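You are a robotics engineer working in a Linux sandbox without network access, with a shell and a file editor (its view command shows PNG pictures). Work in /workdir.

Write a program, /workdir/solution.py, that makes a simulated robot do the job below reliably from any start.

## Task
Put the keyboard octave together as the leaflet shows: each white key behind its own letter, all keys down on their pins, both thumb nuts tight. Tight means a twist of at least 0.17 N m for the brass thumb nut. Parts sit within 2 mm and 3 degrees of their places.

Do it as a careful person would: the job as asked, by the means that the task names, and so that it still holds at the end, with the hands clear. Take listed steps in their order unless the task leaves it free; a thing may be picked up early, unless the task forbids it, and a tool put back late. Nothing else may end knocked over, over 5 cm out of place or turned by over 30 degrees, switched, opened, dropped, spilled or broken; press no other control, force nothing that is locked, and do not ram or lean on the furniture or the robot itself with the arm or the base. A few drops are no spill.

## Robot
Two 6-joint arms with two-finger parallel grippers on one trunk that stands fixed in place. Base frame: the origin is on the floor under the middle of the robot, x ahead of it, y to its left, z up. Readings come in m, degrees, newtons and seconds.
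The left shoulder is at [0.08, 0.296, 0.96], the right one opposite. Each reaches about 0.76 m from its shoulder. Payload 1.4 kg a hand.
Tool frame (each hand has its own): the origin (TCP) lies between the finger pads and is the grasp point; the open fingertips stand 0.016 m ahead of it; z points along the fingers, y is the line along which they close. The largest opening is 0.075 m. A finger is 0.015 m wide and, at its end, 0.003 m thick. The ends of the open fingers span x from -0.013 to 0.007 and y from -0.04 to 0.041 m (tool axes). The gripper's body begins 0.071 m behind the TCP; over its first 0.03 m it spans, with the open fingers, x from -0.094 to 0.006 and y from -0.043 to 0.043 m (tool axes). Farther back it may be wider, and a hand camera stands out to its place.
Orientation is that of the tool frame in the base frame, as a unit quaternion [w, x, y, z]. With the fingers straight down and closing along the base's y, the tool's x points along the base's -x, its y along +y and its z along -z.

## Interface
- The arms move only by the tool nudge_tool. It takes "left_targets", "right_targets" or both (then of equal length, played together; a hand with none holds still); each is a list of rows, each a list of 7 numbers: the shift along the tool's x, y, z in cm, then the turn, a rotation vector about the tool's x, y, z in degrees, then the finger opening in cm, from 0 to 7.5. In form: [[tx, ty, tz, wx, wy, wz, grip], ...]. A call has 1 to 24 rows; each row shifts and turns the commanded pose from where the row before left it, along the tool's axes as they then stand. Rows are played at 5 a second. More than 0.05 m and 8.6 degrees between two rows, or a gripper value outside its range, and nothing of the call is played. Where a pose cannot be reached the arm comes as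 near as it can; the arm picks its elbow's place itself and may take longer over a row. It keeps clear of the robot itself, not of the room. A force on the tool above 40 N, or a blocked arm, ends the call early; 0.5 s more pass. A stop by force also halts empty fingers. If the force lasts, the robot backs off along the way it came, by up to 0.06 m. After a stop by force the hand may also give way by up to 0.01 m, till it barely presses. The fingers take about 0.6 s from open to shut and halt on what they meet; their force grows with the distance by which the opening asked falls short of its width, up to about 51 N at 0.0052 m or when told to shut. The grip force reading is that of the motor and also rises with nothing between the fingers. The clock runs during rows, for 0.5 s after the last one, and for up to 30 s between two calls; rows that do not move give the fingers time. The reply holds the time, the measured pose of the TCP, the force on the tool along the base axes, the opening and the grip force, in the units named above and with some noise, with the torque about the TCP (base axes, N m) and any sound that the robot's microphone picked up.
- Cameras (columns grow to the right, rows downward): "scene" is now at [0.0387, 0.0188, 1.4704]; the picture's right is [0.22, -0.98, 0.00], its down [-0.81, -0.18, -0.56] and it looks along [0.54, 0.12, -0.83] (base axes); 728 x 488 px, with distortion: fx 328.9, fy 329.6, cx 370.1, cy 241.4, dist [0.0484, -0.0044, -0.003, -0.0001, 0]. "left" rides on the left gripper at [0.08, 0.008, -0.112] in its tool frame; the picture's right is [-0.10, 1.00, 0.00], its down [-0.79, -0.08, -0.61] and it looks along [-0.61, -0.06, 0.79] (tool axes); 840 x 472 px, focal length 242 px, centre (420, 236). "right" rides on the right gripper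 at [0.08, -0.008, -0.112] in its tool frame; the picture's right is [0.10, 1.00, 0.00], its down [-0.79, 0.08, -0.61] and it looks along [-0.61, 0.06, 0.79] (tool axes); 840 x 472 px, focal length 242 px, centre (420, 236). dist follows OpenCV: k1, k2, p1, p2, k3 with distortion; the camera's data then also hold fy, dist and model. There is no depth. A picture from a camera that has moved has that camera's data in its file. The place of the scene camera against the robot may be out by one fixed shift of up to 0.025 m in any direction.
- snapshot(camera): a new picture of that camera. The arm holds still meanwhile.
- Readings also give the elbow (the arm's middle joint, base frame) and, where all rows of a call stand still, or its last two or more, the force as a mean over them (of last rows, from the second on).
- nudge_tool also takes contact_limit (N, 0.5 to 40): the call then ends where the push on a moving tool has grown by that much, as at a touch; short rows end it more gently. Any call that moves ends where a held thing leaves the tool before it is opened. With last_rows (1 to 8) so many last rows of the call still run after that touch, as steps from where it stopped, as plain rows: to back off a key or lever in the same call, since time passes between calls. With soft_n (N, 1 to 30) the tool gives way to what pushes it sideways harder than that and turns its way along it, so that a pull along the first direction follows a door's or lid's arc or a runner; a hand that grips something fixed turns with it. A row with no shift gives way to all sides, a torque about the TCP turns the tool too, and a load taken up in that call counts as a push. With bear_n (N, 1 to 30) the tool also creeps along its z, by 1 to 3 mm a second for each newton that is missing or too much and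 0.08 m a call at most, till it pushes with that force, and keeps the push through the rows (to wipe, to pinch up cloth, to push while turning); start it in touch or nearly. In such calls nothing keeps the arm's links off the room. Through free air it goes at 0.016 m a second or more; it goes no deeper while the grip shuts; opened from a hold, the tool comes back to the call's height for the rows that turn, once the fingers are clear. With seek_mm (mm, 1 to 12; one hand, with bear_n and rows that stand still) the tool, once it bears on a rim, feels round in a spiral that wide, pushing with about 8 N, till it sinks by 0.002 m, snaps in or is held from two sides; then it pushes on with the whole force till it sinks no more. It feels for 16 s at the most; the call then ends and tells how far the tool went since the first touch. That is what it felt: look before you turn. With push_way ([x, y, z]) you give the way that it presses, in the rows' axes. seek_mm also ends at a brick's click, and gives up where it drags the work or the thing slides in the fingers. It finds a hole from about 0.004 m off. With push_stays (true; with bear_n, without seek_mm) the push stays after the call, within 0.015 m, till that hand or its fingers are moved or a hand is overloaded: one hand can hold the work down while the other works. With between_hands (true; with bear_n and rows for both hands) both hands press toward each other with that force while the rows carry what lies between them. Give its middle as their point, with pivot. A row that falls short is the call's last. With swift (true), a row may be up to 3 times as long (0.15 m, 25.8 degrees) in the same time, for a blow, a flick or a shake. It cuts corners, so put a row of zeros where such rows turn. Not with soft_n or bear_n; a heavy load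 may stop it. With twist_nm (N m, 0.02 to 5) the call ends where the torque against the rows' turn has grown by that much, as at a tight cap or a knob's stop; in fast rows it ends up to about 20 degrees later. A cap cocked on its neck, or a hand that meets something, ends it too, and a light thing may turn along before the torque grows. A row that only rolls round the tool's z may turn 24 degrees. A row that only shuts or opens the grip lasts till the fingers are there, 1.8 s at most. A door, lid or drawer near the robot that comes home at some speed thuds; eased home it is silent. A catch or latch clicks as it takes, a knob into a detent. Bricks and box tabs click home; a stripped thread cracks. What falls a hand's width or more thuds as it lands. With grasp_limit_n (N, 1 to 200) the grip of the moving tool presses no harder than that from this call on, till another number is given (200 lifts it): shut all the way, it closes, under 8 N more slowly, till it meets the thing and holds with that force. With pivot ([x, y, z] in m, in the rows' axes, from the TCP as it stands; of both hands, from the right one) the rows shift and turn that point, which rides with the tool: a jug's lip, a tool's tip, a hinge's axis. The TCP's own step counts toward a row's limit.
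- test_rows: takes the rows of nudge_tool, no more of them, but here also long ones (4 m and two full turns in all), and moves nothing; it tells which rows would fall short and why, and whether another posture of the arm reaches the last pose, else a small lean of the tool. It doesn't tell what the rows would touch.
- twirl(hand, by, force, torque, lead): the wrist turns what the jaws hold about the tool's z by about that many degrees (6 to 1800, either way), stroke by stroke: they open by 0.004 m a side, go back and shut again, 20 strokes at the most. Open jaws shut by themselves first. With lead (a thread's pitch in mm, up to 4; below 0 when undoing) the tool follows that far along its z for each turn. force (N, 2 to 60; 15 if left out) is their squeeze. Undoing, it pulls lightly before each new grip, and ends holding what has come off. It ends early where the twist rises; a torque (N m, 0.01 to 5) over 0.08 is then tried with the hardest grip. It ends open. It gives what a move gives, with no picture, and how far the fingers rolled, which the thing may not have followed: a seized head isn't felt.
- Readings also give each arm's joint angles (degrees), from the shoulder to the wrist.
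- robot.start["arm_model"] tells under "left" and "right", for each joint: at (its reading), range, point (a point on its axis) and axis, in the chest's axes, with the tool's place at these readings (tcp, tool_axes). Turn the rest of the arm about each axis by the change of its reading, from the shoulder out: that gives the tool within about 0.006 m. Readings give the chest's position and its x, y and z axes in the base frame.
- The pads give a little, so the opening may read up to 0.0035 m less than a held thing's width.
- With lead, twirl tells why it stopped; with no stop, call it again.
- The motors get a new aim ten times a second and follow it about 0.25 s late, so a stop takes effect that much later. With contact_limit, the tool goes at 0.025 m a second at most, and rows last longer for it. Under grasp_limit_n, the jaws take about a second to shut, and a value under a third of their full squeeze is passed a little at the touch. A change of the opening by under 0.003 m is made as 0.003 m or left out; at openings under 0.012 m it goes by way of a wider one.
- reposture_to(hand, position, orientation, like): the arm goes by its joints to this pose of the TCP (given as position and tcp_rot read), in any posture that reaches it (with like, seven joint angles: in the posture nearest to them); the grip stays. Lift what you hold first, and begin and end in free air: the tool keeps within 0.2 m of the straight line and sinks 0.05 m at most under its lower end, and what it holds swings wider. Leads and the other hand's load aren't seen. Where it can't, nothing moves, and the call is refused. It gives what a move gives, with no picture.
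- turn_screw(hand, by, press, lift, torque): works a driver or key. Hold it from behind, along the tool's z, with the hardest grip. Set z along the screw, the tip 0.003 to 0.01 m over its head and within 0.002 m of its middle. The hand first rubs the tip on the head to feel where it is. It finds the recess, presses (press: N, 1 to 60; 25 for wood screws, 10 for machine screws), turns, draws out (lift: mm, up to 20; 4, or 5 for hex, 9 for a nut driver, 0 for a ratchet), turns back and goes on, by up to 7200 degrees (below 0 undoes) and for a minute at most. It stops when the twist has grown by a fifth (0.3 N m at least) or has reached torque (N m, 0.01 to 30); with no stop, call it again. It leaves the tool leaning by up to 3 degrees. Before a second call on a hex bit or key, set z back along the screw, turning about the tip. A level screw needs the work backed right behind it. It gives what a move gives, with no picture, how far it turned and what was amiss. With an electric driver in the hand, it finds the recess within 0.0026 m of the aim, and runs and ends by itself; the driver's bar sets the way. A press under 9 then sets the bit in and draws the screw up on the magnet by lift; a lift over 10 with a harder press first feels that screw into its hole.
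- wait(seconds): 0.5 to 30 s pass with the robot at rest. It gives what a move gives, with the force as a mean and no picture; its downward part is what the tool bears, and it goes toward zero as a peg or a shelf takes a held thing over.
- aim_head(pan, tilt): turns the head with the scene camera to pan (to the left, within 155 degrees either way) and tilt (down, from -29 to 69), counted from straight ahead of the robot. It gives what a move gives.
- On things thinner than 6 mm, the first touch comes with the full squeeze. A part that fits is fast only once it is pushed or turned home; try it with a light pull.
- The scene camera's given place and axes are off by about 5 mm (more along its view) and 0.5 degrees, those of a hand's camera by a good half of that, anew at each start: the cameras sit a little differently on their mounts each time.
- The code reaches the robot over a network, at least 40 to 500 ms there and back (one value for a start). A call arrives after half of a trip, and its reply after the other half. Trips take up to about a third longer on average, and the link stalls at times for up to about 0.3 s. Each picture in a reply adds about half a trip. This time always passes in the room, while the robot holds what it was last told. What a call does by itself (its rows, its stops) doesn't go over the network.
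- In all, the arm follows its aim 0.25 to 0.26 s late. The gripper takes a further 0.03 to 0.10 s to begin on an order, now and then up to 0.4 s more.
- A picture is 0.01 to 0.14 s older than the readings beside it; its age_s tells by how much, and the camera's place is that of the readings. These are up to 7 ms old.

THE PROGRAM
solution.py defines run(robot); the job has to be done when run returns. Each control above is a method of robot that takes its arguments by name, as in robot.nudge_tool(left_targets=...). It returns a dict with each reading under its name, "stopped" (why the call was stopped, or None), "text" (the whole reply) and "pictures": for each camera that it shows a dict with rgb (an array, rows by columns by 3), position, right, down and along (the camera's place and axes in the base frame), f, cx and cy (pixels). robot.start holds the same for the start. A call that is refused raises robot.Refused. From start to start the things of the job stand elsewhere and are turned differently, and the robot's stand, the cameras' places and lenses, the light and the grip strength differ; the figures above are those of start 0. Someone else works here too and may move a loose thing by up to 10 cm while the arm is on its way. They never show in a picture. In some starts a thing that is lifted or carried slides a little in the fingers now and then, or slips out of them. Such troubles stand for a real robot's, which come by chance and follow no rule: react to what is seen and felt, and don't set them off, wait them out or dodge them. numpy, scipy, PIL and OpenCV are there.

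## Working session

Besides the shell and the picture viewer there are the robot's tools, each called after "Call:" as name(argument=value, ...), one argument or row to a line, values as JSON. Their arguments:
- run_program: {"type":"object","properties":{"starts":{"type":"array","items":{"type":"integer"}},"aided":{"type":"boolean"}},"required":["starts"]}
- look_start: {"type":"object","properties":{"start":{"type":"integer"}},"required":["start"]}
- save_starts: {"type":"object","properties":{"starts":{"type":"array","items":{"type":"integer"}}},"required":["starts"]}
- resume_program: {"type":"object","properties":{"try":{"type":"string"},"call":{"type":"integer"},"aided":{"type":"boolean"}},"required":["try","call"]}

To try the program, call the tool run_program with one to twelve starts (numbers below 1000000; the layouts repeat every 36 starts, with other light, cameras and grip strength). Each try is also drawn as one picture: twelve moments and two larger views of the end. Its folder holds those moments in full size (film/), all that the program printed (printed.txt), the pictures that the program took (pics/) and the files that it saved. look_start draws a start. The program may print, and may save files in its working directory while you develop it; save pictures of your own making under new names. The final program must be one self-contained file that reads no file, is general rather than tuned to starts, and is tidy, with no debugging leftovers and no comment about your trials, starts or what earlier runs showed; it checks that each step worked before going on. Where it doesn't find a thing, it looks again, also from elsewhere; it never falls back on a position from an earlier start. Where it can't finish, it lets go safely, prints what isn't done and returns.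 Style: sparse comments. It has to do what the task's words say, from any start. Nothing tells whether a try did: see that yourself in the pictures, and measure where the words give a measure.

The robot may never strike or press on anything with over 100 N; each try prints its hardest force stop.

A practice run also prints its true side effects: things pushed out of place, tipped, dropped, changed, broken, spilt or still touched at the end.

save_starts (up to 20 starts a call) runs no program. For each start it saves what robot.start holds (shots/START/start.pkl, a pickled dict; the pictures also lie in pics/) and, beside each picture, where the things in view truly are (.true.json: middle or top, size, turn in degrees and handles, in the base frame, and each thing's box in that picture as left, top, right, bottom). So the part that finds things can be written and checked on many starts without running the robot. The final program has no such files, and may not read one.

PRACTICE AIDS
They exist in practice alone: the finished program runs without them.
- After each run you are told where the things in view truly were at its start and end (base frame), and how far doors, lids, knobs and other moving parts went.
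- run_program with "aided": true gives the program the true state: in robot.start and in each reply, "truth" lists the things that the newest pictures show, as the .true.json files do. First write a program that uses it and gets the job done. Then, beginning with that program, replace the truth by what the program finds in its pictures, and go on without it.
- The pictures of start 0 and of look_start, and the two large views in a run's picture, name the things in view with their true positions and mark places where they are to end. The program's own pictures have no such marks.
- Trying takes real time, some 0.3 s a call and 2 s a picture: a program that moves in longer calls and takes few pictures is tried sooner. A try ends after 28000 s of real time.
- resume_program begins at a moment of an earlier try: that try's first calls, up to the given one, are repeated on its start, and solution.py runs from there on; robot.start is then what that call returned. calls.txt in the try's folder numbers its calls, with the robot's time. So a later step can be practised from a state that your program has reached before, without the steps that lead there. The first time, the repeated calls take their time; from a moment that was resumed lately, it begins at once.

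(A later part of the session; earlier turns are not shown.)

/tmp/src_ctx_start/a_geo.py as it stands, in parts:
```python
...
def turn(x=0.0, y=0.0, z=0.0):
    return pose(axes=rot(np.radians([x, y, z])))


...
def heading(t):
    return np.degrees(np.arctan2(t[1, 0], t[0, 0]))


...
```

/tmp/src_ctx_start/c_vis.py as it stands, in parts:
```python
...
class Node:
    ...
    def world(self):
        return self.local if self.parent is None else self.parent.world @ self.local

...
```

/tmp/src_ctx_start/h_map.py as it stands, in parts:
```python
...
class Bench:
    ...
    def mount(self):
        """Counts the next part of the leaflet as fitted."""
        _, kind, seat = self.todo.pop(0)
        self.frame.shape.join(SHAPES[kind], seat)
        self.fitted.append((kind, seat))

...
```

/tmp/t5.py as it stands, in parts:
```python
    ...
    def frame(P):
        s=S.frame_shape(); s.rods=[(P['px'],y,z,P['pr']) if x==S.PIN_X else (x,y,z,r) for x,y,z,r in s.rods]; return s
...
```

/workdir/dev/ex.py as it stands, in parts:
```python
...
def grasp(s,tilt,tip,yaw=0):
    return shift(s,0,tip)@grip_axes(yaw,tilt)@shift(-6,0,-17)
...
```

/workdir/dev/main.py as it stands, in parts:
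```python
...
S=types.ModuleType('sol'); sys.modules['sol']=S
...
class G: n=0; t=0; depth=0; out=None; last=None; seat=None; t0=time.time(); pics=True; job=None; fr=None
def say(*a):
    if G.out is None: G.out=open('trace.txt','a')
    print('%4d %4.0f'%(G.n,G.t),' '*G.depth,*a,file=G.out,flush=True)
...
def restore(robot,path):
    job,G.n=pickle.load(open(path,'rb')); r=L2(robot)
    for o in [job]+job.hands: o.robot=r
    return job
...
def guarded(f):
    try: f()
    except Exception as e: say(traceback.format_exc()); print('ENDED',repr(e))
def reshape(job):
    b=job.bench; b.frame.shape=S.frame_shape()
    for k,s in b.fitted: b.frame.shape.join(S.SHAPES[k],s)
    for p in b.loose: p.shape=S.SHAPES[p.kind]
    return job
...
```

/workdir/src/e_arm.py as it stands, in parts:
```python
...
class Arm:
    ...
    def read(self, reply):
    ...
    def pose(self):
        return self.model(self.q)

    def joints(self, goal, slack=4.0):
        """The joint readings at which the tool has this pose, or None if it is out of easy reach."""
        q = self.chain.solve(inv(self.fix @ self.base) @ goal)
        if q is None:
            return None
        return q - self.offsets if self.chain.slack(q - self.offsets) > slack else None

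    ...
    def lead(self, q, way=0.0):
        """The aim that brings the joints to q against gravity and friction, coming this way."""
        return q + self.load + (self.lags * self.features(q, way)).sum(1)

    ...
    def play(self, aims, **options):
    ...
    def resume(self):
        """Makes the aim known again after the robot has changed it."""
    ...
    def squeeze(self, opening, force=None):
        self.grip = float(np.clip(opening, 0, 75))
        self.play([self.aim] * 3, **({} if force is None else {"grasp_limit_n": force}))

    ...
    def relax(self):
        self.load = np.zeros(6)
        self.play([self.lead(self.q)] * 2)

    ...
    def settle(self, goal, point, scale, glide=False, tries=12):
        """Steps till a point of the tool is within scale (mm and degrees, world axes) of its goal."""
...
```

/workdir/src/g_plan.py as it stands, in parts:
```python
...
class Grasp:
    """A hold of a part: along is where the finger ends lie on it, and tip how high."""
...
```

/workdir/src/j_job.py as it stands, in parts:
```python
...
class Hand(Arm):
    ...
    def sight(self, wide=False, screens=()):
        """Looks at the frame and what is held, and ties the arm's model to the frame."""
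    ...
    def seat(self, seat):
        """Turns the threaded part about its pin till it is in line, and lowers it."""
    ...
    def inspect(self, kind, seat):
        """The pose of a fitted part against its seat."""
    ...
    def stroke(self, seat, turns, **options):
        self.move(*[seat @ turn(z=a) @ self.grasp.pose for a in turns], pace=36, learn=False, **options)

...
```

```bash
cd /workdir; cat src/g_plan.py; ls runs/025_start0/film
```

```text
# ---------------------------------------------------------------- planning

class Part(Node):
    def __init__(self, kind, local, parent=None):
        super().__init__(local, SHAPES[kind], parent)
        self.kind, self.merit = kind, 0.0

    @property
    def middle(self):
        return apply(self.world, middle_of(self.kind))


def middle_of(kind):
    corners = np.vstack(SHAPES[kind].corners)
    return (corners.min(0) + corners.max(0)) / 2 * [1, 1, 0]


def alike(kind):
    """The turns that leave a part of this kind as it was."""
    return np.array(LIKENESS.get(kind, [EYE]))


def body_points(kind):
    """Points on the underside of a part."""
    low, high = (np.array([f(c, axis=0) for c in SHAPES[kind].corners]) for f in (np.min, np.max))
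    return np.array([(x, y, 0.0) for a, b in zip(low, high) if a[2] < 5
                     for x in np.linspace(a[0], b[0], int((b[0] - a[0]) / 11) + 2)
                     for y in np.linspace(a[1], b[1], int((b[1] - a[1]) / 15) + 2)])


def hull_points(kind):
    """Points on all sides of a part."""
    return np.vstack([body_points(kind), np.vstack(SHAPES[kind].corners)])


def hand_points(arm, opening):
    """Points on the fingers, and a little outside the gripper's body and the camera."""
    finger = [(6, 17), (6, 9), (6, 0), (6, -12), (6, -27), (7, -45), (-7.7, 13), (-15, 5), (-23, -4), (-34, -16), (-48, -32)]
    points = [(x, side * (opening / 2 + y), z) for x, z in finger for side in (1, -1)
              for y in (0, np.interp(z, [-42, -11.5, 17], [20, 7.7, 3]))]
    wide = 47 + opening / 4
    points += [(x, y, -54 + min(x + 50, 0) / 4) for x in np.linspace(-98, 15, 7) for y in np.linspace(-wide, wide, 7)]
    housing = [(x + 9 * (1 if arm.name == "right" else -1), y, z) for x in (-23, -8, 8, 23) for y in (-23, 0, 23) for z in (-26, 3)]
    return np.vstack([points, apply(arm.mount, housing)])


def finger_pose(x, y, z, yaw, tilt):
    """The tool's pose that has the lowest corner of the fingers at this place."""
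    return shift(x, y, z) @ grip_axes(yaw, tilt) @ shift(-6, 0, -17)


class Grasp:
    """A hold of a part: along is where the finger ends lie on it, and tip how high."""

    def __init__(self, along, tip, tilt, width, yaw=0, aside=0.0, final=False, cost=0.0):
        self.pose = finger_pose(along, aside, tip, yaw, tilt)
        self.tip, self.tilt, self.width, self.final = tip, tilt, width, final
        self.cost = cost + ((tilt - 20) / 30) ** 2


def grasps_of(kind):
    out = []
    for tilt in (5, 12, 20, 28, 36, 42, 47, 51):
        if kind in LETTERS:
            i = LETTERS.index(kind)
            tip = 10.0 if kind == "F" else 4.0
            out += [Grasp(x + tilt / 4, tip, tilt, TAILS[i], final=tilt < 45, cost=cost) for x, cost in ((-30, 0), (-46, 0.5))]
            out += [Grasp(x, 4, tilt, TAILS[i], yaw, cost=0.3) for x, yaw in ((-62, 0), (-45, 180), (-10, 180), (16, 180))]
            out += [Grasp(-113, 4, tilt, 22.5, 0, head_y(i), cost=0.3), Grasp(-95, 4, tilt, 22.5, 180, head_y(i), cost=0.3)]
        elif kind == "black":
            out += [Grasp(x, 17.5, tilt, 10.2, final=tilt < 45, cost=cost) for x, cost in ((-22, 0), (-38, 0.5))]
            out += [Grasp(x, 17.5, tilt, 10.2, yaw, cost=0.3) for x, yaw in ((-64, 0), (-18, 180), (-45, 180))]
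        elif kind == "cheek":
            out += [Grasp(x + 0.45 * tilt, 13, tilt, 26.8, final=tilt < 45, cost=cost) for x, cost in ((-46, 0), (-62, 0.6))]
            out += [Grasp(x, 9, tilt, 26.8, cost=cost) for x, cost in ((-75, 0.2), (-100, 0.5), (-122, 1.0))]
        elif kind == "rail":
            out += [Grasp(x, 4, tilt, 17.8, final=tilt < 40, cost=cost) for x, cost in ((-55, 0), (-30, 0.3), (-78, 0.4), (0, 0.8))]
        else:
            out.append(Grasp(tilt / 8 - 6, 3.5, tilt, 23.5, final=tilt < 50))
    return out


class Relief:
    """How high things stand on the table, on a grid."""
    CORNER, CELL, SIZE = np.array([100.0, -760.0]), 2.0, (450, 720)

    def __init__(self, things, clutter):
        self.heights = clutter.astype(np.float32)
        for thing in things:
            self.add(thing)
        self.grow()

    @classmethod
    def cells(cls, points):
        return (points[..., :2] - cls.CORNER) / cls.CELL

    @classmethod
    def patch(cls, points):
        mask = np.zeros(cls.SIZE, np.uint8)
        return cv2.fillConvexPoly(mask, cv2.convexHull(np.round(cls.cells(points)[:, ::-1]).astype(np.int32)), 1) > 0

    def add(self, thing):
        solids = list(thing.shape.corners)
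        if thing.kind == "leaflet":
            solids = [np.array([(x, y, (a + 12) * 1.73) for x in (a - 6, 240) for y in (-218, 218)]) for a in range(0, 150, 12)]
        if thing.kind == "frame":
            solids += [np.array([(x + dx, y, z) for dx in (-3, 3) for y in (-80, 80)])
                       for x, z in ((PIN_X, PIN_TOP), (1.7, GUIDE_TOP), (-46.4, GUIDE_TOP))]
            solids += [np.array([(STUD_X + dx, y + dy, STUD_TOP) for dx in (-6, 6) for dy in (-6, 6)]) for y in (STUD_Y, -STUD_Y)]
        for corners in solids:
            corners = apply(thing.world, corners)
            self.heights = np.maximum(self.heights, self.patch(corners) * np.float32(corners[:, 2].max() - TABLE))

    def grow(self):
        self.grown = [cv2.dilate(self.heights, cv2.getStructuringElement(cv2.MORPH_ELLIPSE, (n, n))) for n in (3, 9, 17)]

    @classmethod
    def sample(cls, layer, poses, points):
        """The layer's values under these points at each pose, and the points' heights."""
        world = points.astype(np.float32) @ poses[:, :3, :3].transpose(0, 2, 1).astype(np.float32) + poses[:, None, :3, 3]
        cells = np.clip(np.round(cls.cells(world)).astype(int), 0, np.array(cls.SIZE) - 1)
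        return layer[cells[..., 0], cells[..., 1]], world[..., 2] - TABLE

    def room(self, poses, points, margin=0):
        """The least height of the points above what stands under them, at each pose."""
        under, height = self.sample(self.grown[margin], poses, points)
        return (height - under).min(1)


def widen(mask, mm):
    size = 2 * int(mm / Relief.CELL) + 1
    return cv2.dilate(mask.astype(np.uint8), cv2.getStructuringElement(cv2.MORPH_ELLIPSE, (size, size))) > 0


def strain(arm, tools, opening, relief=None):
    """What it costs to bring the tool to each pose from above. It is infinite where that can't be done."""
    slack = np.minimum(arm.slack(tools), arm.slack(shift(z=40) @ tools))
    cost = np.where(slack > 7, 10 / np.maximum(slack, 1), np.inf)
    able = np.nonzero(slack > 7)[0]
    if relief is not None and len(able):
        points = hand_points(arm, opening)
        cost[able] += np.where(relief.room(tools[able], points) > 0, relief.room(tools[able], points, 1) <= 0, np.inf)
    return cost


class Planner:
    """Finds holds and resting places that lead a part of one kind to its seat."""

    def __init__(self, arms, kind, relief, ground, parking=False):
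        self.kind, self.relief, self.ground, self.parking = kind, relief, ground, parking
        self.holds = [(arm, grasp) for arm in arms for grasp in grasps_of(kind)]

    def table(self, poses, relief):
        """Costs of each hold at each pose, and the likeness of the pose that it suits best. The seat has no relief."""
        options = poses[:, None] @ alike(self.kind)
        costs = np.full((len(self.holds),) + options.shape[:2], np.inf)
        for cost, (arm, grasp) in zip(costs, self.holds):
            if grasp.final or relief:
                cost[:] = grasp.cost + strain(arm, options.reshape(-1, 4, 4) @ grasp.pose, grasp.width + 10, relief).reshape(cost.shape)
        return costs.min(2), options[np.arange(len(poses)), costs.argmin(2)]

    def spots(self):
        """Free resting places and their costs."""
        yaws = [0] if self.kind == "nut" else range(0, 360 // len(alike(self.kind)), 15)
        cells = np.argwhere(self.ground[::8, ::8] & (self.relief.grown[1][::8, ::8] == 0)) * 8 * Relief.CELL + Relief.CORNER
        poses = np.concatenate([np.tile(shift(z=TABLE) @ turn(z=yaw) @ shift(*-middle_of(self.kind)), (len(cells), 1, 1))
                                for yaw in yaws])
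        poses[:, :2, 3] += np.tile(cells, (len(yaws), 1))
        points = body_points(self.kind)
        poses = poses[Relief.sample(self.ground, poses, points)[0].all(1) & (self.relief.room(poses, points, 1) > -1)]
        costs = 0.7 * (self.relief.room(poses, points, 2) < -1)
        keep = np.random.default_rng(0).permutation(len(poses))[:2500 // len(alike(self.kind))]
        return poses[keep], costs[keep]

    def routes(self, seat, stops):
        """For each hold the cost of the rest of the way, and where it sets the part down (None is the seat)."""
        cost = self.table(seat[None], None)[0][:, 0]
        ends = [None] * len(cost)
        if stops:
            poses, extra = self.spots()
            table, turned = self.table(poses, self.relief)
            for _ in range(stops if len(poses) else 0):
                onward = table + (table + cost[:, None]).min(0) + extra + 4
                for i, spot in enumerate(onward.argmin(1)):
                    if onward[i, spot] < cost[i] or self.parking:
                        cost[i], ends[i] = onward[i, spot], turned[i, spot]
        return cost, ends

    def carry(self, start, seat, relief=None):
        """The first leg from start: cost, arm, grasp, the pose to take the part for and where to set it down."""
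        first, turned = (t[:, 0] for t in self.table(start[None], relief or self.relief))
        best = (np.inf,)
        for stops in ((2,) if self.parking else (0, 2)) if np.isfinite(first).any() else ():
            if best[0] > 7:
                cost, ends = self.routes(seat, stops)
                cost = cost + first + np.array([np.inf if self.parking and end is None else 0 for end in ends])
                i = cost.argmin()
                best = (cost[i], *self.holds[i], turned[i], ends[i])
        return best if np.isfinite(best[0]) else None

    def drag(self, start):
        """A way to draw a part nearer with a fingertip on its top: the arm and the tool's first and last pose."""
        corners = np.vstack(SHAPES[self.kind].corners)
        low, high = corners.min(0), corners.max(0)
        top = 16.0 if self.kind in LETTERS else high[2]
        ends = {"nut": [(0, 0)], "black": [(-68, 0), (-12, 0)]}.get(self.kind, [(low[0] + 15, 0), (high[0] - 15, 0)])
        middle, points, options = middle_of(self.kind), body_points(self.kind), []
        for arm in {arm for arm, _ in self.holds}:
            for x, y in ends:
                spot = np.array([x, middle[1] if x < middle[0] else y, top])
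                first = apply(start, spot)
                radial = np.degrees(np.arctan2(*(first - arm.chain.points[0])[1::-1]))
                for way in radial + np.arange(-60, 61, 15):
                    poses = trail(start, spot, middle, -turn(z=way)[:3, 0] * 10, 15)
                    hits = np.cumsum(self.relief.room(poses, points) < -1)
                    for n in (5, 9, 14):
                        for tilt in (30, 40, 48, 54):
                            tools = np.array([finger_pose(*apply(p, spot), radial, tilt) for p in poses[:n + 1:n // 4]]
                                             + [finger_pose(*apply(poses[n], spot), radial, tilt)])
                            cost = strain(arm, tools, 0, self.relief).max() + tilt / 30 + n / 15 + hits[n] / 2
                            if np.isfinite(cost) and Relief.sample(self.ground, poses[n:n + 1], points)[0].mean() > 0.7:
                                options.append((cost, poses[n], arm, tools[0], tools[-1]))
        if not options:
            return None
        after = self.table(np.array([option[1] for option in options]), self.relief)[0].min(0)
        return options[np.argmin(np.minimum(after, 9) + [option[0] for option in options])][2:]


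def trail(start, spot, middle, step, count):
    """The poses of a part that is drawn along by one spot, and swings in behind it."""
    poses = [start]
    for _ in range(count):
        point = apply(poses[-1], spot)
        lever = (point - apply(poses[-1], middle)) * [1.6, 1.6, 0]
        swing = np.degrees(np.cross(lever, step)[2] / (lever @ lever + 400))
        poses.append(shift(*point + step) @ turn(z=swing) @ shift(*-point) @ poses[-1])
    return np.array(poses)


def seats():
    """Name, kind and pose on the frame of each part, in the leaflet's order."""
    out = [(f"key {k}", k, shift(PIN_X, y, FELT)) for k, y in zip(LETTERS, WHITE_Y)]
    out += [(f"black key {k} sharp", "black", shift(PIN_X, y, FELT)) for k, y in zip("CDFGA", BLACK_Y)]
    sides = (("left", STUD_Y), ("right", -STUD_Y))
    out += [(f"{side} cheek block", "cheek", shift(STUD_X, y, BOARD)) for side, y in sides]
    out += [("stop rail", "rail", shift(STUD_X, 0, CHEEK_TOP) @ turn(z=90))]
    return out + [(f"{side} thumb nut", "nut", shift(STUD_X, y, RAIL_TOP)) for side, y in sides]
00_1167s.png
01_1177s.png
02_1177s.png
03_1239s.png
04_1239s.png
05_1307s.png
06_1307s.png
07_1378s.png
08_1378s.png
09_1452s.png
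10_1452s.png
11_1513s.png
```

View /workdir/runs/025_start0/film.png

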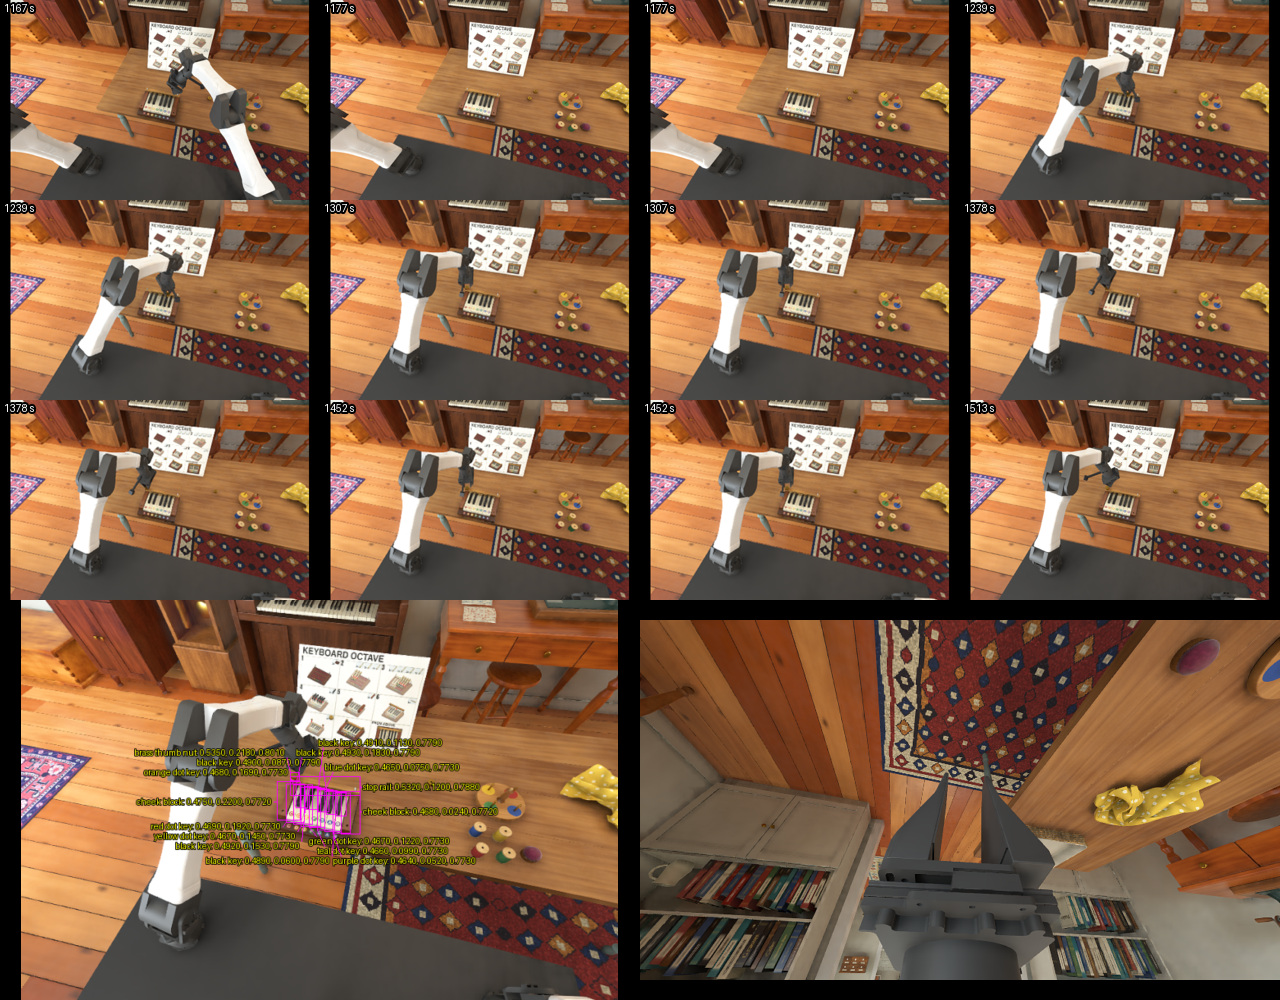

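```bash
cd /workdir; cat > solution.py <<'E'
exec(open('/workdir/dev/main.py').read())
def run(robot):
    job=reshape(restore(robot,'/workdir/runs/022_start0/ck0684.pkl')); G.n=915; G.limit=915+260
    sh=S.shift; b=job.bench
    for h in job.hands: h.read(robot.start)
    b.mount(); h=job.hands[0]; h.parked=False; h.grip=34; h.held=None; h.resume(); h.fix=h.frame_fix
    h.grasp=S.Grasp(20/8-6,3.5,20,23.5); seat=b.frame.world@b.todo[0][2]
    def yaw(): return S.heading(S.inv(seat)@h.pose@S.inv(h.grasp.pose))
    def off(): return (S.inv(seat)@h.pose@S.inv(h.grasp.pose))[:3,3]
    def tq(): return h.moment[2]+np.cross((h.pose[:3,3]-seat[:3,3])/1000,h.force)[2]
    def grab(a,force):
        h.squeeze(34); h.stroke(seat,np.linspace(yaw(),a,int(abs(yaw()-a)/16)+2)[1:]); h.inspect('nut',seat)
        h.settle(seat@S.turn(z=a)@h.grasp.pose,S.TIP,(1.5,1.5,1.2,2,2,5),tries=3); h.squeeze(0,force); say('grabbed',yaw(),off(),h.opening,h.reply['left_grip_force'])
    def steps(limit,da):
        y0=yaw()
        for a in np.arange(1,int((y0+100)/da))*da:
            q=h.joints(seat@S.turn(z=y0-a)@h.grasp.pose); way=np.sign(h.joints(seat@S.turn(z=y0-a-3)@h.grasp.pose)-q)
            h.play([h.lead(q,way)]*2); say('aim %.1f went %.2f tq %.2f'%(y0-a,yaw(),tq()),h.force,h.moment,off(),h.opening)
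            if abs(tq())>limit: break
        h.relax(); say('relaxed',yaw(),tq())
    def work():
        h.sight(wide=True); say(yaw(),off())
        grab(100,200)
        try: h.stroke(seat,np.linspace(100,-100,14)[1:],twist_nm=0.25)
        except S.Stopped: pass
        say('after twist',yaw(),off(),tq(),h.opening)
        y=yaw(); h.stroke(seat,[y+10,y+20,y+30]); say('undone',yaw(),tq())
        steps(0.55,2.5)
        y=yaw(); h.stroke(seat,[y+10,y+20]); say('undone',yaw(),tq())
        grab(60,200); steps(1.5,2.5)
        f=h.fix; h.squeeze(34); h.inspect('nut',seat); say('frame turned',S.heading(h.fix@S.inv(f)))
    guarded(work)
E
```

```text
(no output)
```

Call:
resume_program(
  try="025_start0",
  call=915,
)

```text
start 0: the program ran to its end; ended at 1608 s after 101 calls; force stops 0; side effects: none; picture: runs/026_start0/film.png
truly, at the start (base frame, m): red dot key middle [0.486, 0.339, 0.748], turned -93.0 degrees; orange dot key middle [0.681, 0.434, 0.748], turned -81.0 degrees; yellow dot key middle [0.511, 0.456, 0.748], turned -101.0 degrees; green dot key middle [0.462, 0.292, 0.748], turned -90.0 degrees; teal dot key middle [0.682, 0.342, 0.748], turned -85.0 degrees; blue dot key middle [0.65, 0.278, 0.748], turned -89.0 degrees; purple dot key middle [0.461, 0.397, 0.748], turned -87.0 degrees; black key middle [0.491, -0.05, 0.754], turned -94.0 degrees; black key middle [0.454, -0.094, 0.754], turned -89.0 degrees; black key middle [0.454, -0.139, 0.754], turned -84.0 degrees; black key middle [0.508, -0.177, 0.754], turned -93.0 degrees; black key middle [0.469, -0.217, 0.754], turned -99.0 degrees; cheek block middle [0.708, -0.191, 0.751], turned 8.0 degrees; cheek block middle [0.564, -0.273, 0.751],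 turned -80.0 degrees; stop rail middle [0.425, 0.15, 0.746], turned -90.0 degrees; brass thumb nut middle [0.607, -0.151, 0.747], turned -90.0 degrees
truly, at the end (base frame, m): red dot key middle [0.469, 0.192, 0.773], turned -92.0 degrees; orange dot key middle [0.468, 0.169, 0.773], turned -92.0 degrees; yellow dot key middle [0.467, 0.145, 0.773], turned -92.0 degrees; green dot key middle [0.467, 0.122, 0.773], turned -92.0 degrees; teal dot key middle [0.466, 0.099, 0.773], turned -92.0 degrees; blue dot key middle [0.465, 0.075, 0.773], turned -92.0 degrees; purple dot key middle [0.464, 0.052, 0.773], turned -92.0 degrees; black key middle [0.49, 0.087, 0.779], turned -92.0 degrees; black key middle [0.493, 0.183, 0.779], turned -92.0 degrees; black key middle [0.492, 0.154, 0.779], turned -92.0 degrees; black key middle [0.489, 0.06, 0.779], turned -92.0 degrees; black key middle [0.491, 0.113, 0.779], turned -92.0 degrees; cheek block middle [0.468, 0.024, 0.772], turned 88.0 degrees; cheek block middle [0.475, 0.22, 0.772], turned 88.0 degrees; stop rail middle [0.531, 0.12, 0.788], turned -92.0 degrees; brass thumb nut middle [0.535, 0.218, 0.801], turned 29.0 degrees
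```

```bash
cd /workdir; cut -c1-170 runs/026_start0/trace.txt
```

```text
 917 1504  sight=  fr 0.87
 917 1504  100.21183507365349 [ 5.39 -2.23  3.58]
 920 1508   sight=  fr 0.92
 920 1508  inspect= [ 0.08 -0.02 -0.02  0.09 -0.24  0.  ] 1.00
 924 1513  grabbed 100.02036967247881 [-1.   -0.12  1.36] 22.4 51.3
 925 1515  STOPPED stopped in row 6 (left hand): the torque grew by the amount asked; the commanded pose is now the measured one
 926 1516  after twist 68.3269913454494 [-0.15  1.02  0.89] -0.003728130671631618 22.0
 927 1519  undone 97.5204969836596 -0.10703604852614595
 928 1520  aim 95.0 went 95.38 tq 0.15 [10.8 -2.2  0.5] [-0.12  0.07  0.11] [ 0.48 -0.27  1.67] 22.0
 929 1521  aim 92.5 went 92.96 tq 0.11 [ 7.5 -1.2  0. ] [-0.09 -0.01  0.08] [ 0.37 -0.09  1.62] 22.0
 930 1522  aim 90.0 went 90.44 tq 0.19 [10.5 -2.1  0.1] [-0.1   0.14  0.15] [ 0.43 -0.11  1.7 ] 22.0
 931 1523  aim 87.5 went 87.90 tq 0.18 [10.6 -2.8 -0.1] [-0.02  0.34  0.14] [ 0.33 -0.07  1.57] 22.0
 932 1524  aim 85.0 went 85.80 tq 0.22 [ 9.1 -1.9  0.7] [-0.1  -0.19  0.19] [ 0.35 -0.1   1.54] 22.0
 933 1525  aim 82.5 went 83.48 tq 0.22 [ 8.5 -2.9  0. ] [-0.13 -0.23  0.19] [ 0.25 -0.11  1.43] 22.0
 934 1526  aim 80.0 went 81.05 tq 0.25 [10.2 -2.8  0.1] [0.18 0.1  0.23] [0.45 1.88 1.43] 22.0
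 935 1527  aim 77.5 went 78.88 tq 0.31 [ 9.8 -3.7  0. ] [ 0.04 -0.04  0.29] [0.51 1.92 1.48] 22.0
 936 1528  aim 75.0 went 76.28 tq 0.29 [ 8.7 -3.2  0.8] [0.11 0.07 0.28] [0.53 2.05 1.34] 22.0
 937 1529  aim 72.5 went 74.28 tq 0.36 [ 8.6 -3.2  0.6] [ 0.02 -0.19  0.35] [0.42 1.98 1.36] 22.0
 938 1530  aim 70.0 went 71.59 tq 0.39 [ 9.3 -3.6  0.4] [0.1  0.13 0.37] [0.46 2.02 1.31] 22.0
 939 1530  aim 67.5 went 69.60 tq 0.43 [ 9.8 -3.6  0.5] [0.12 0.05 0.41] [0.36 2.15 1.08] 22.0
 940 1532  aim 65.0 went 67.37 tq 0.42 [10.  -3.4  0.5] [0.08 0.07 0.4 ] [0.27 1.78 1.06] 22.0
 941 1533  aim 62.5 went 64.74 tq 0.43 [ 8.4 -3.4  0.5] [ 0.06 -0.04  0.42] [0.31 2.08 0.96] 22.0
 942 1534  aim 60.0 went 62.67 tq 0.51 [ 8.3 -2.8 -0.6] [0.08 0.1  0.49] [0.27 1.22 0.93] 22.0
 943 1534  aim 57.5 went 60.56 tq 0.55 [ 7.7 -2.4  0.5] [ 0.04 -0.02  0.54] [0.49 1.61 1.18] 22.0
 944 1536  relaxed 60.56248444610125 -0.04545196187079932
 945 1538  undone 79.41652176010521 -0.14896079299563927
 948 1541   sight=  fr 0.93
 948 1541  inspect= [ 0.04  0.1   0.16 -0.02  0.33  0.  ] 0.98
 950 1544  grabbed 60.280083491407545 [-0.95 -0.55 -1.08] 22.8 51.1
 951 1546  aim 57.8 went 58.82 tq 0.25 [ 9.  -2.2  0. ] [0.11 0.05 0.22] [-0.27  0.85 -0.7 ] 22.8
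 952 1546  aim 55.3 went 56.72 tq 0.30 [ 8.9 -2.5  0.5] [0.07 0.   0.28] [-0.29  0.82 -0.69] 22.8
 953 1547  aim 52.8 went 54.05 tq 0.30 [ 9.5 -2.9 -0.4] [0.07 0.17 0.28] [-0.11  1.04 -0.88] 22.8
 954 1548  aim 50.3 went 51.37 tq 0.23 [ 7.8 -2.5  0.4] [0.04 0.11 0.21] [ 0.14  1.11 -0.79] 22.4
 955 1549  aim 47.8 went 49.10 tq 0.30 [ 8.8 -2.5  0.9] [0.05 0.01 0.28] [ 0.36  1.47 -0.73] 22.4
 956 1550  aim 45.3 went 46.94 tq 0.32 [ 8.5 -2.4  0. ] [0.05 0.02 0.31] [ 0.62  1.61 -0.79] 22.4
 957 1551  aim 42.8 went 44.69 tq 0.32 [ 9.  -2.9  0.2] [0.05 0.03 0.31] [ 0.77  1.65 -0.68] 22.4
 958 1552  aim 40.3 went 42.46 tq 0.40 [ 8.7 -1.9 -0.2] [-0.03 -0.09  0.39] [ 0.73  1.32 -0.7 ] 22.4
 959 1553  aim 37.8 went 40.12 tq 0.40 [10.7 -3.3 -0.3] [0.   0.14 0.38] [ 0.85  1.17 -0.77] 22.4
 960 1554  aim 35.3 went 37.69 tq 0.45 [ 8.7 -3.9 -0.2] [ 0.02 -0.02  0.44] [ 0.83  1.5  -0.72] 22.4
 961 1555  aim 32.8 went 35.05 tq 0.38 [ 9.8 -2.8  0.4] [0.14 0.17 0.37] [ 1.06  1.36 -0.67] 22.4
 962 1556  aim 30.3 went 32.90 tq 0.53 [ 9.6 -2.5  0.5] [0.1  0.16 0.52] [ 1.27  1.48 -0.68] 22.4
 963 1557  aim 27.8 went 30.62 tq 0.54 [ 8.5 -2.5  0.2] [0.16 0.11 0.54] [ 1.41  1.99 -0.86] 22.4
 964 1558  aim 25.3 went 28.15 tq 0.54 [ 8.5 -4.   0.4] [0.12 0.13 0.54] [ 1.51  1.94 -0.82] 22.4
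 965 1559  aim 22.8 went 25.99 tq 0.55 [ 8.  -2.2 -1.1] [0.14 0.12 0.55] [ 1.64  1.88 -0.85] 22.4
 966 1560  aim 20.3 went 23.51 tq 0.60 [ 8.5 -3.1  0.2] [0.17 0.16 0.6 ] [ 1.83  1.89 -0.9 ] 22.4
 967 1561  aim 17.8 went 20.90 tq 0.58 [ 8.7 -2.9  0. ] [0.14 0.12 0.58] [ 2.31  1.8  -0.67] 22.4
 968 1562  aim 15.3 went 18.35 tq 0.53 [ 8.7 -3.1 -1. ] [0.14 0.1  0.53] [ 2.64  1.83 -0.62] 22.4
 969 1563  aim 12.8 went 15.51 tq 0.48 [ 9.8 -1.4 -0.9] [0.09 0.12 0.49] [ 3.12  1.87 -0.66] 22.8
 970 1564  aim 10.3 went 12.60 tq 0.40 [ 8.7 -2.4 -0.4] [0.1  0.06 0.41] [ 3.62  1.88 -0.62] 22.8
 971 1565  aim 7.8 went 9.94 tq 0.39 [ 9.7 -3.3 -0.3] [0.12 0.07 0.4 ] [ 3.35  1.72 -0.63] 22.8
 972 1566  aim 5.3 went 7.00 tq 0.26 [ 9.1 -1.8 -0.9] [0.1  0.08 0.27] [ 3.18  1.59 -0.68] 22.8
 973 1567  aim 2.8 went 4.03 tq 0.26 [ 9.2 -2.5  0.3] [0.03 0.05 0.27] [ 3.04  1.52 -0.62] 22.4
 974 1568  aim 0.3 went 1.36 tq 0.18 [ 5.2 -2.  -2.4] [0.09 0.01 0.19] [ 2.65  1.4  -0.76] 22.4
 975 1569  aim -2.2 went -0.81 tq 0.28 [ 7.7 -1.4 -1.2] [0.08 0.12 0.29] [ 2.63  1.26 -0.69] 22.4
 976 1570  aim -4.7 went -2.89 tq 0.36 [ 7.8 -2.2 -1.8] [0.07 0.08 0.37] [ 2.72  1.1  -0.63] 22.0
 977 1571  aim -7.2 went -4.59 tq 0.49 [-8.1 -0.3  0.2] [ 0.1  -0.08  0.48] [ 2.13  1.16 -2.04] 22.0
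 978 1572  aim -9.7 went -6.51 tq 0.58 [-4.9 -0.1  0. ] [0.09 0.04 0.57] [ 2.22  1.11 -1.97] 22.0
 979 1573  aim -12.2 went -8.91 tq 0.63 [-8.4 -0.7  0.2] [ 0.12 -0.05  0.62] [ 2.28  0.92 -2.01] 22.4
 980 1574  aim -14.7 went -11.36 tq 0.57 [-8.6  0.   0.1] [ 0.11 -0.05  0.56] [ 2.42  0.85 -2.04] 22.4
 981 1575  aim -17.2 went -14.33 tq 0.56 [-8.5  0.  -0.6] [ 0.18 -0.06  0.54] [ 1.86  0.89 -2.  ] 22.4
 982 1576  aim -19.7 went -17.07 tq 0.52 [-8.4 -0.3  0. ] [ 0.13 -0.05  0.5 ] [ 1.58  0.85 -1.92] 22.8
 983 1576  aim -22.2 went -19.77 tq 0.46 [-9.6 -0.9 -0.5] [ 0.13 -0.07  0.44] [ 1.11  0.91 -1.92] 22.8
 984 1578  aim -24.7 went -22.50 tq 0.40 [-7.3 -0.6 -0.1] [ 0.07 -0.08  0.38] [ 1.4   0.74 -1.92] 22.8
 985 1578  aim -27.2 went -25.35 tq 0.36 [-10.4   0.1   0.8] [ 0.03 -0.09  0.34] [ 1.    0.74 -1.95] 22.8
 986 1579  aim -29.7 went -28.45 tq 0.28 [-9.4 -0.3  0.6] [ 0.08 -0.06  0.26] [ 1.07  0.72 -1.99] 22.4
 987 1580  aim -32.2 went -31.20 tq 0.21 [-8.6 -0.3  0.1] [ 0.02 -0.03  0.19] [ 1.47  0.49 -1.88] 22.4
 988 1581  aim -34.7 went -33.40 tq 0.26 [-6.1  0.3  0.5] [ 0.06 -0.06  0.25] [ 1.64  0.07 -2.12] 22.4
 989 1582  aim -37.2 went -35.74 tq 0.34 [-10.4  -1.    0. ] [ 0.05 -0.07  0.32] [ 1.94 -0.21 -2.22] 22.0
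 990 1583  aim -39.7 went -37.67 tq 0.41 [-9.7 -0.1 -0.5] [ 0.09 -0.07  0.39] [ 1.88 -0.3  -2.22] 22.0
 991 1584  aim -42.2 went -39.35 tq 0.57 [-9.8 -0.9 -1.3] [ 0.12 -0.08  0.55] [ 1.92 -0.23 -2.03] 22.0
 992 1585  aim -44.7 went -41.79 tq 0.60 [-6.8 -1.3  0.9] [ 0.15 -0.06  0.58] [ 2.05 -0.37 -1.96] 22.4
 993 1586  aim -47.2 went -44.25 tq 0.61 [-9.1 -1.7 -0.2] [ 0.18 -0.13  0.59] [ 1.8  -0.33 -1.86] 22.4
 994 1587  aim -49.7 went -47.00 tq 0.60 [-10.   -1.5   0. ] [ 0.09 -0.07  0.57] [ 1.47 -0.13 -1.97] 22.4
 995 1588  aim -52.2 went -49.58 tq 0.54 [-9.7 -1.5 -0.3] [ 0.1  -0.09  0.51] [ 1.26  0.14 -1.85] 22.8
 996 1589  aim -54.7 went -52.36 tq 0.48 [-8.5 -0.4  0.3] [ 0.09 -0.09  0.45] [ 1.03  0.33 -1.94] 22.8
 997 1590  aim -57.2 went -55.26 tq 0.46 [-10.2  -0.4  -0.1] [ 0.11 -0.11  0.42] [ 0.57  0.4  -2.03] 22.8
 998 1591  aim -59.7 went -57.90 tq 0.44 [-9.8 -0.5 -0.6] [ 0.14 -0.15  0.4 ] [ 0.36  0.76 -2.01] 22.8
 999 1592  aim -62.2 went -60.58 tq 0.32 [-11.3   0.3  -0.4] [ 0.15 -0.21  0.28] [ 0.47  0.41 -2.02] 22.8
1000 1593  aim -64.7 went -63.70 tq 0.28 [-10.4  -0.7   0.4] [ 0.1  -0.13  0.24] [ 0.54  0.17 -2.1 ] 22.4
1001 1594  aim -67.2 went -66.49 tq 0.19 [-10.3  -0.6   0.3] [ 0.09 -0.1   0.16] [ 0.71 -0.26 -1.98] 22.4
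1002 1595  aim -69.7 went -68.78 tq 0.32 [-9.7  0.   0.3] [ 0.13 -0.18  0.29] [ 0.66 -0.76 -1.89] 22.4
1003 1596  aim -72.2 went -70.69 tq 0.40 [-7.8 -1.5 -0.5] [ 0.16 -0.11  0.38] [ 0.64 -0.94 -1.89] 22.0
1004 1597  aim -74.7 went -72.51 tq 0.54 [-11.4  -0.7   0.3] [ 0.12 -0.17  0.51] [ 0.34 -0.71 -1.9 ] 22.0
1005 1598  aim -77.2 went -74.53 tq 0.61 [-10.8  -2.3  -0.6] [ 0.16 -0.14  0.58] [ 0.21 -0.79 -1.81] 22.4
1006 1599  aim -79.7 went -76.81 tq 0.65 [-11.3  -2.   -0.3] [ 0.15 -0.15  0.62] [ 0.15 -1.1  -1.88] 22.4
1007 1600  aim -82.2 went -79.61 tq 0.61 [-11.4  -0.4   0.1] [ 0.12 -0.14  0.57] [-0.07 -0.77 -1.84] 22.4
1008 1601  aim -84.7 went -82.27 tq 0.52 [-8.5 -2.  -0.8] [ 0.09 -0.12  0.49] [-0.07 -0.5  -1.83] 22.8
1009 1602  aim -87.2 went -84.91 tq 0.50 [-11.   -1.3  -0.6] [ 0.08 -0.1   0.46] [-0.45 -0.17 -1.98] 22.8
1010 1603  aim -89.7 went -87.57 tq 0.44 [-11.9   0.   -0.4] [ 0.07 -0.14  0.39] [-0.49  0.11 -1.91] 22.8
1011 1604  aim -92.2 went -90.62 tq 0.39 [-12.9  -1.4  -0.4] [ 0.11 -0.19  0.34] [-0.6   0.36 -1.86] 22.8
1012 1605  aim -94.7 went -93.66 tq 0.32 [-11.    0.2   1. ] [-0.02 -0.14  0.3 ] [-0.82 -1.48 -1.81] 22.8
1013 1606  aim -97.2 went -96.18 tq 0.31 [-12.7   0.3   1.2] [ 0.   -0.18  0.29] [-0.84 -1.73 -1.8 ] 22.4
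1014 1607  relaxed -96.25925367368961 0.07978396967393919
1016 1608   sight=  fr 0.92
1016 1608  inspect= [0.11 0.02 1.05 0.17 0.08 0.  ] 0.95
1016 1608  frame turned -0.30200515670667605
```

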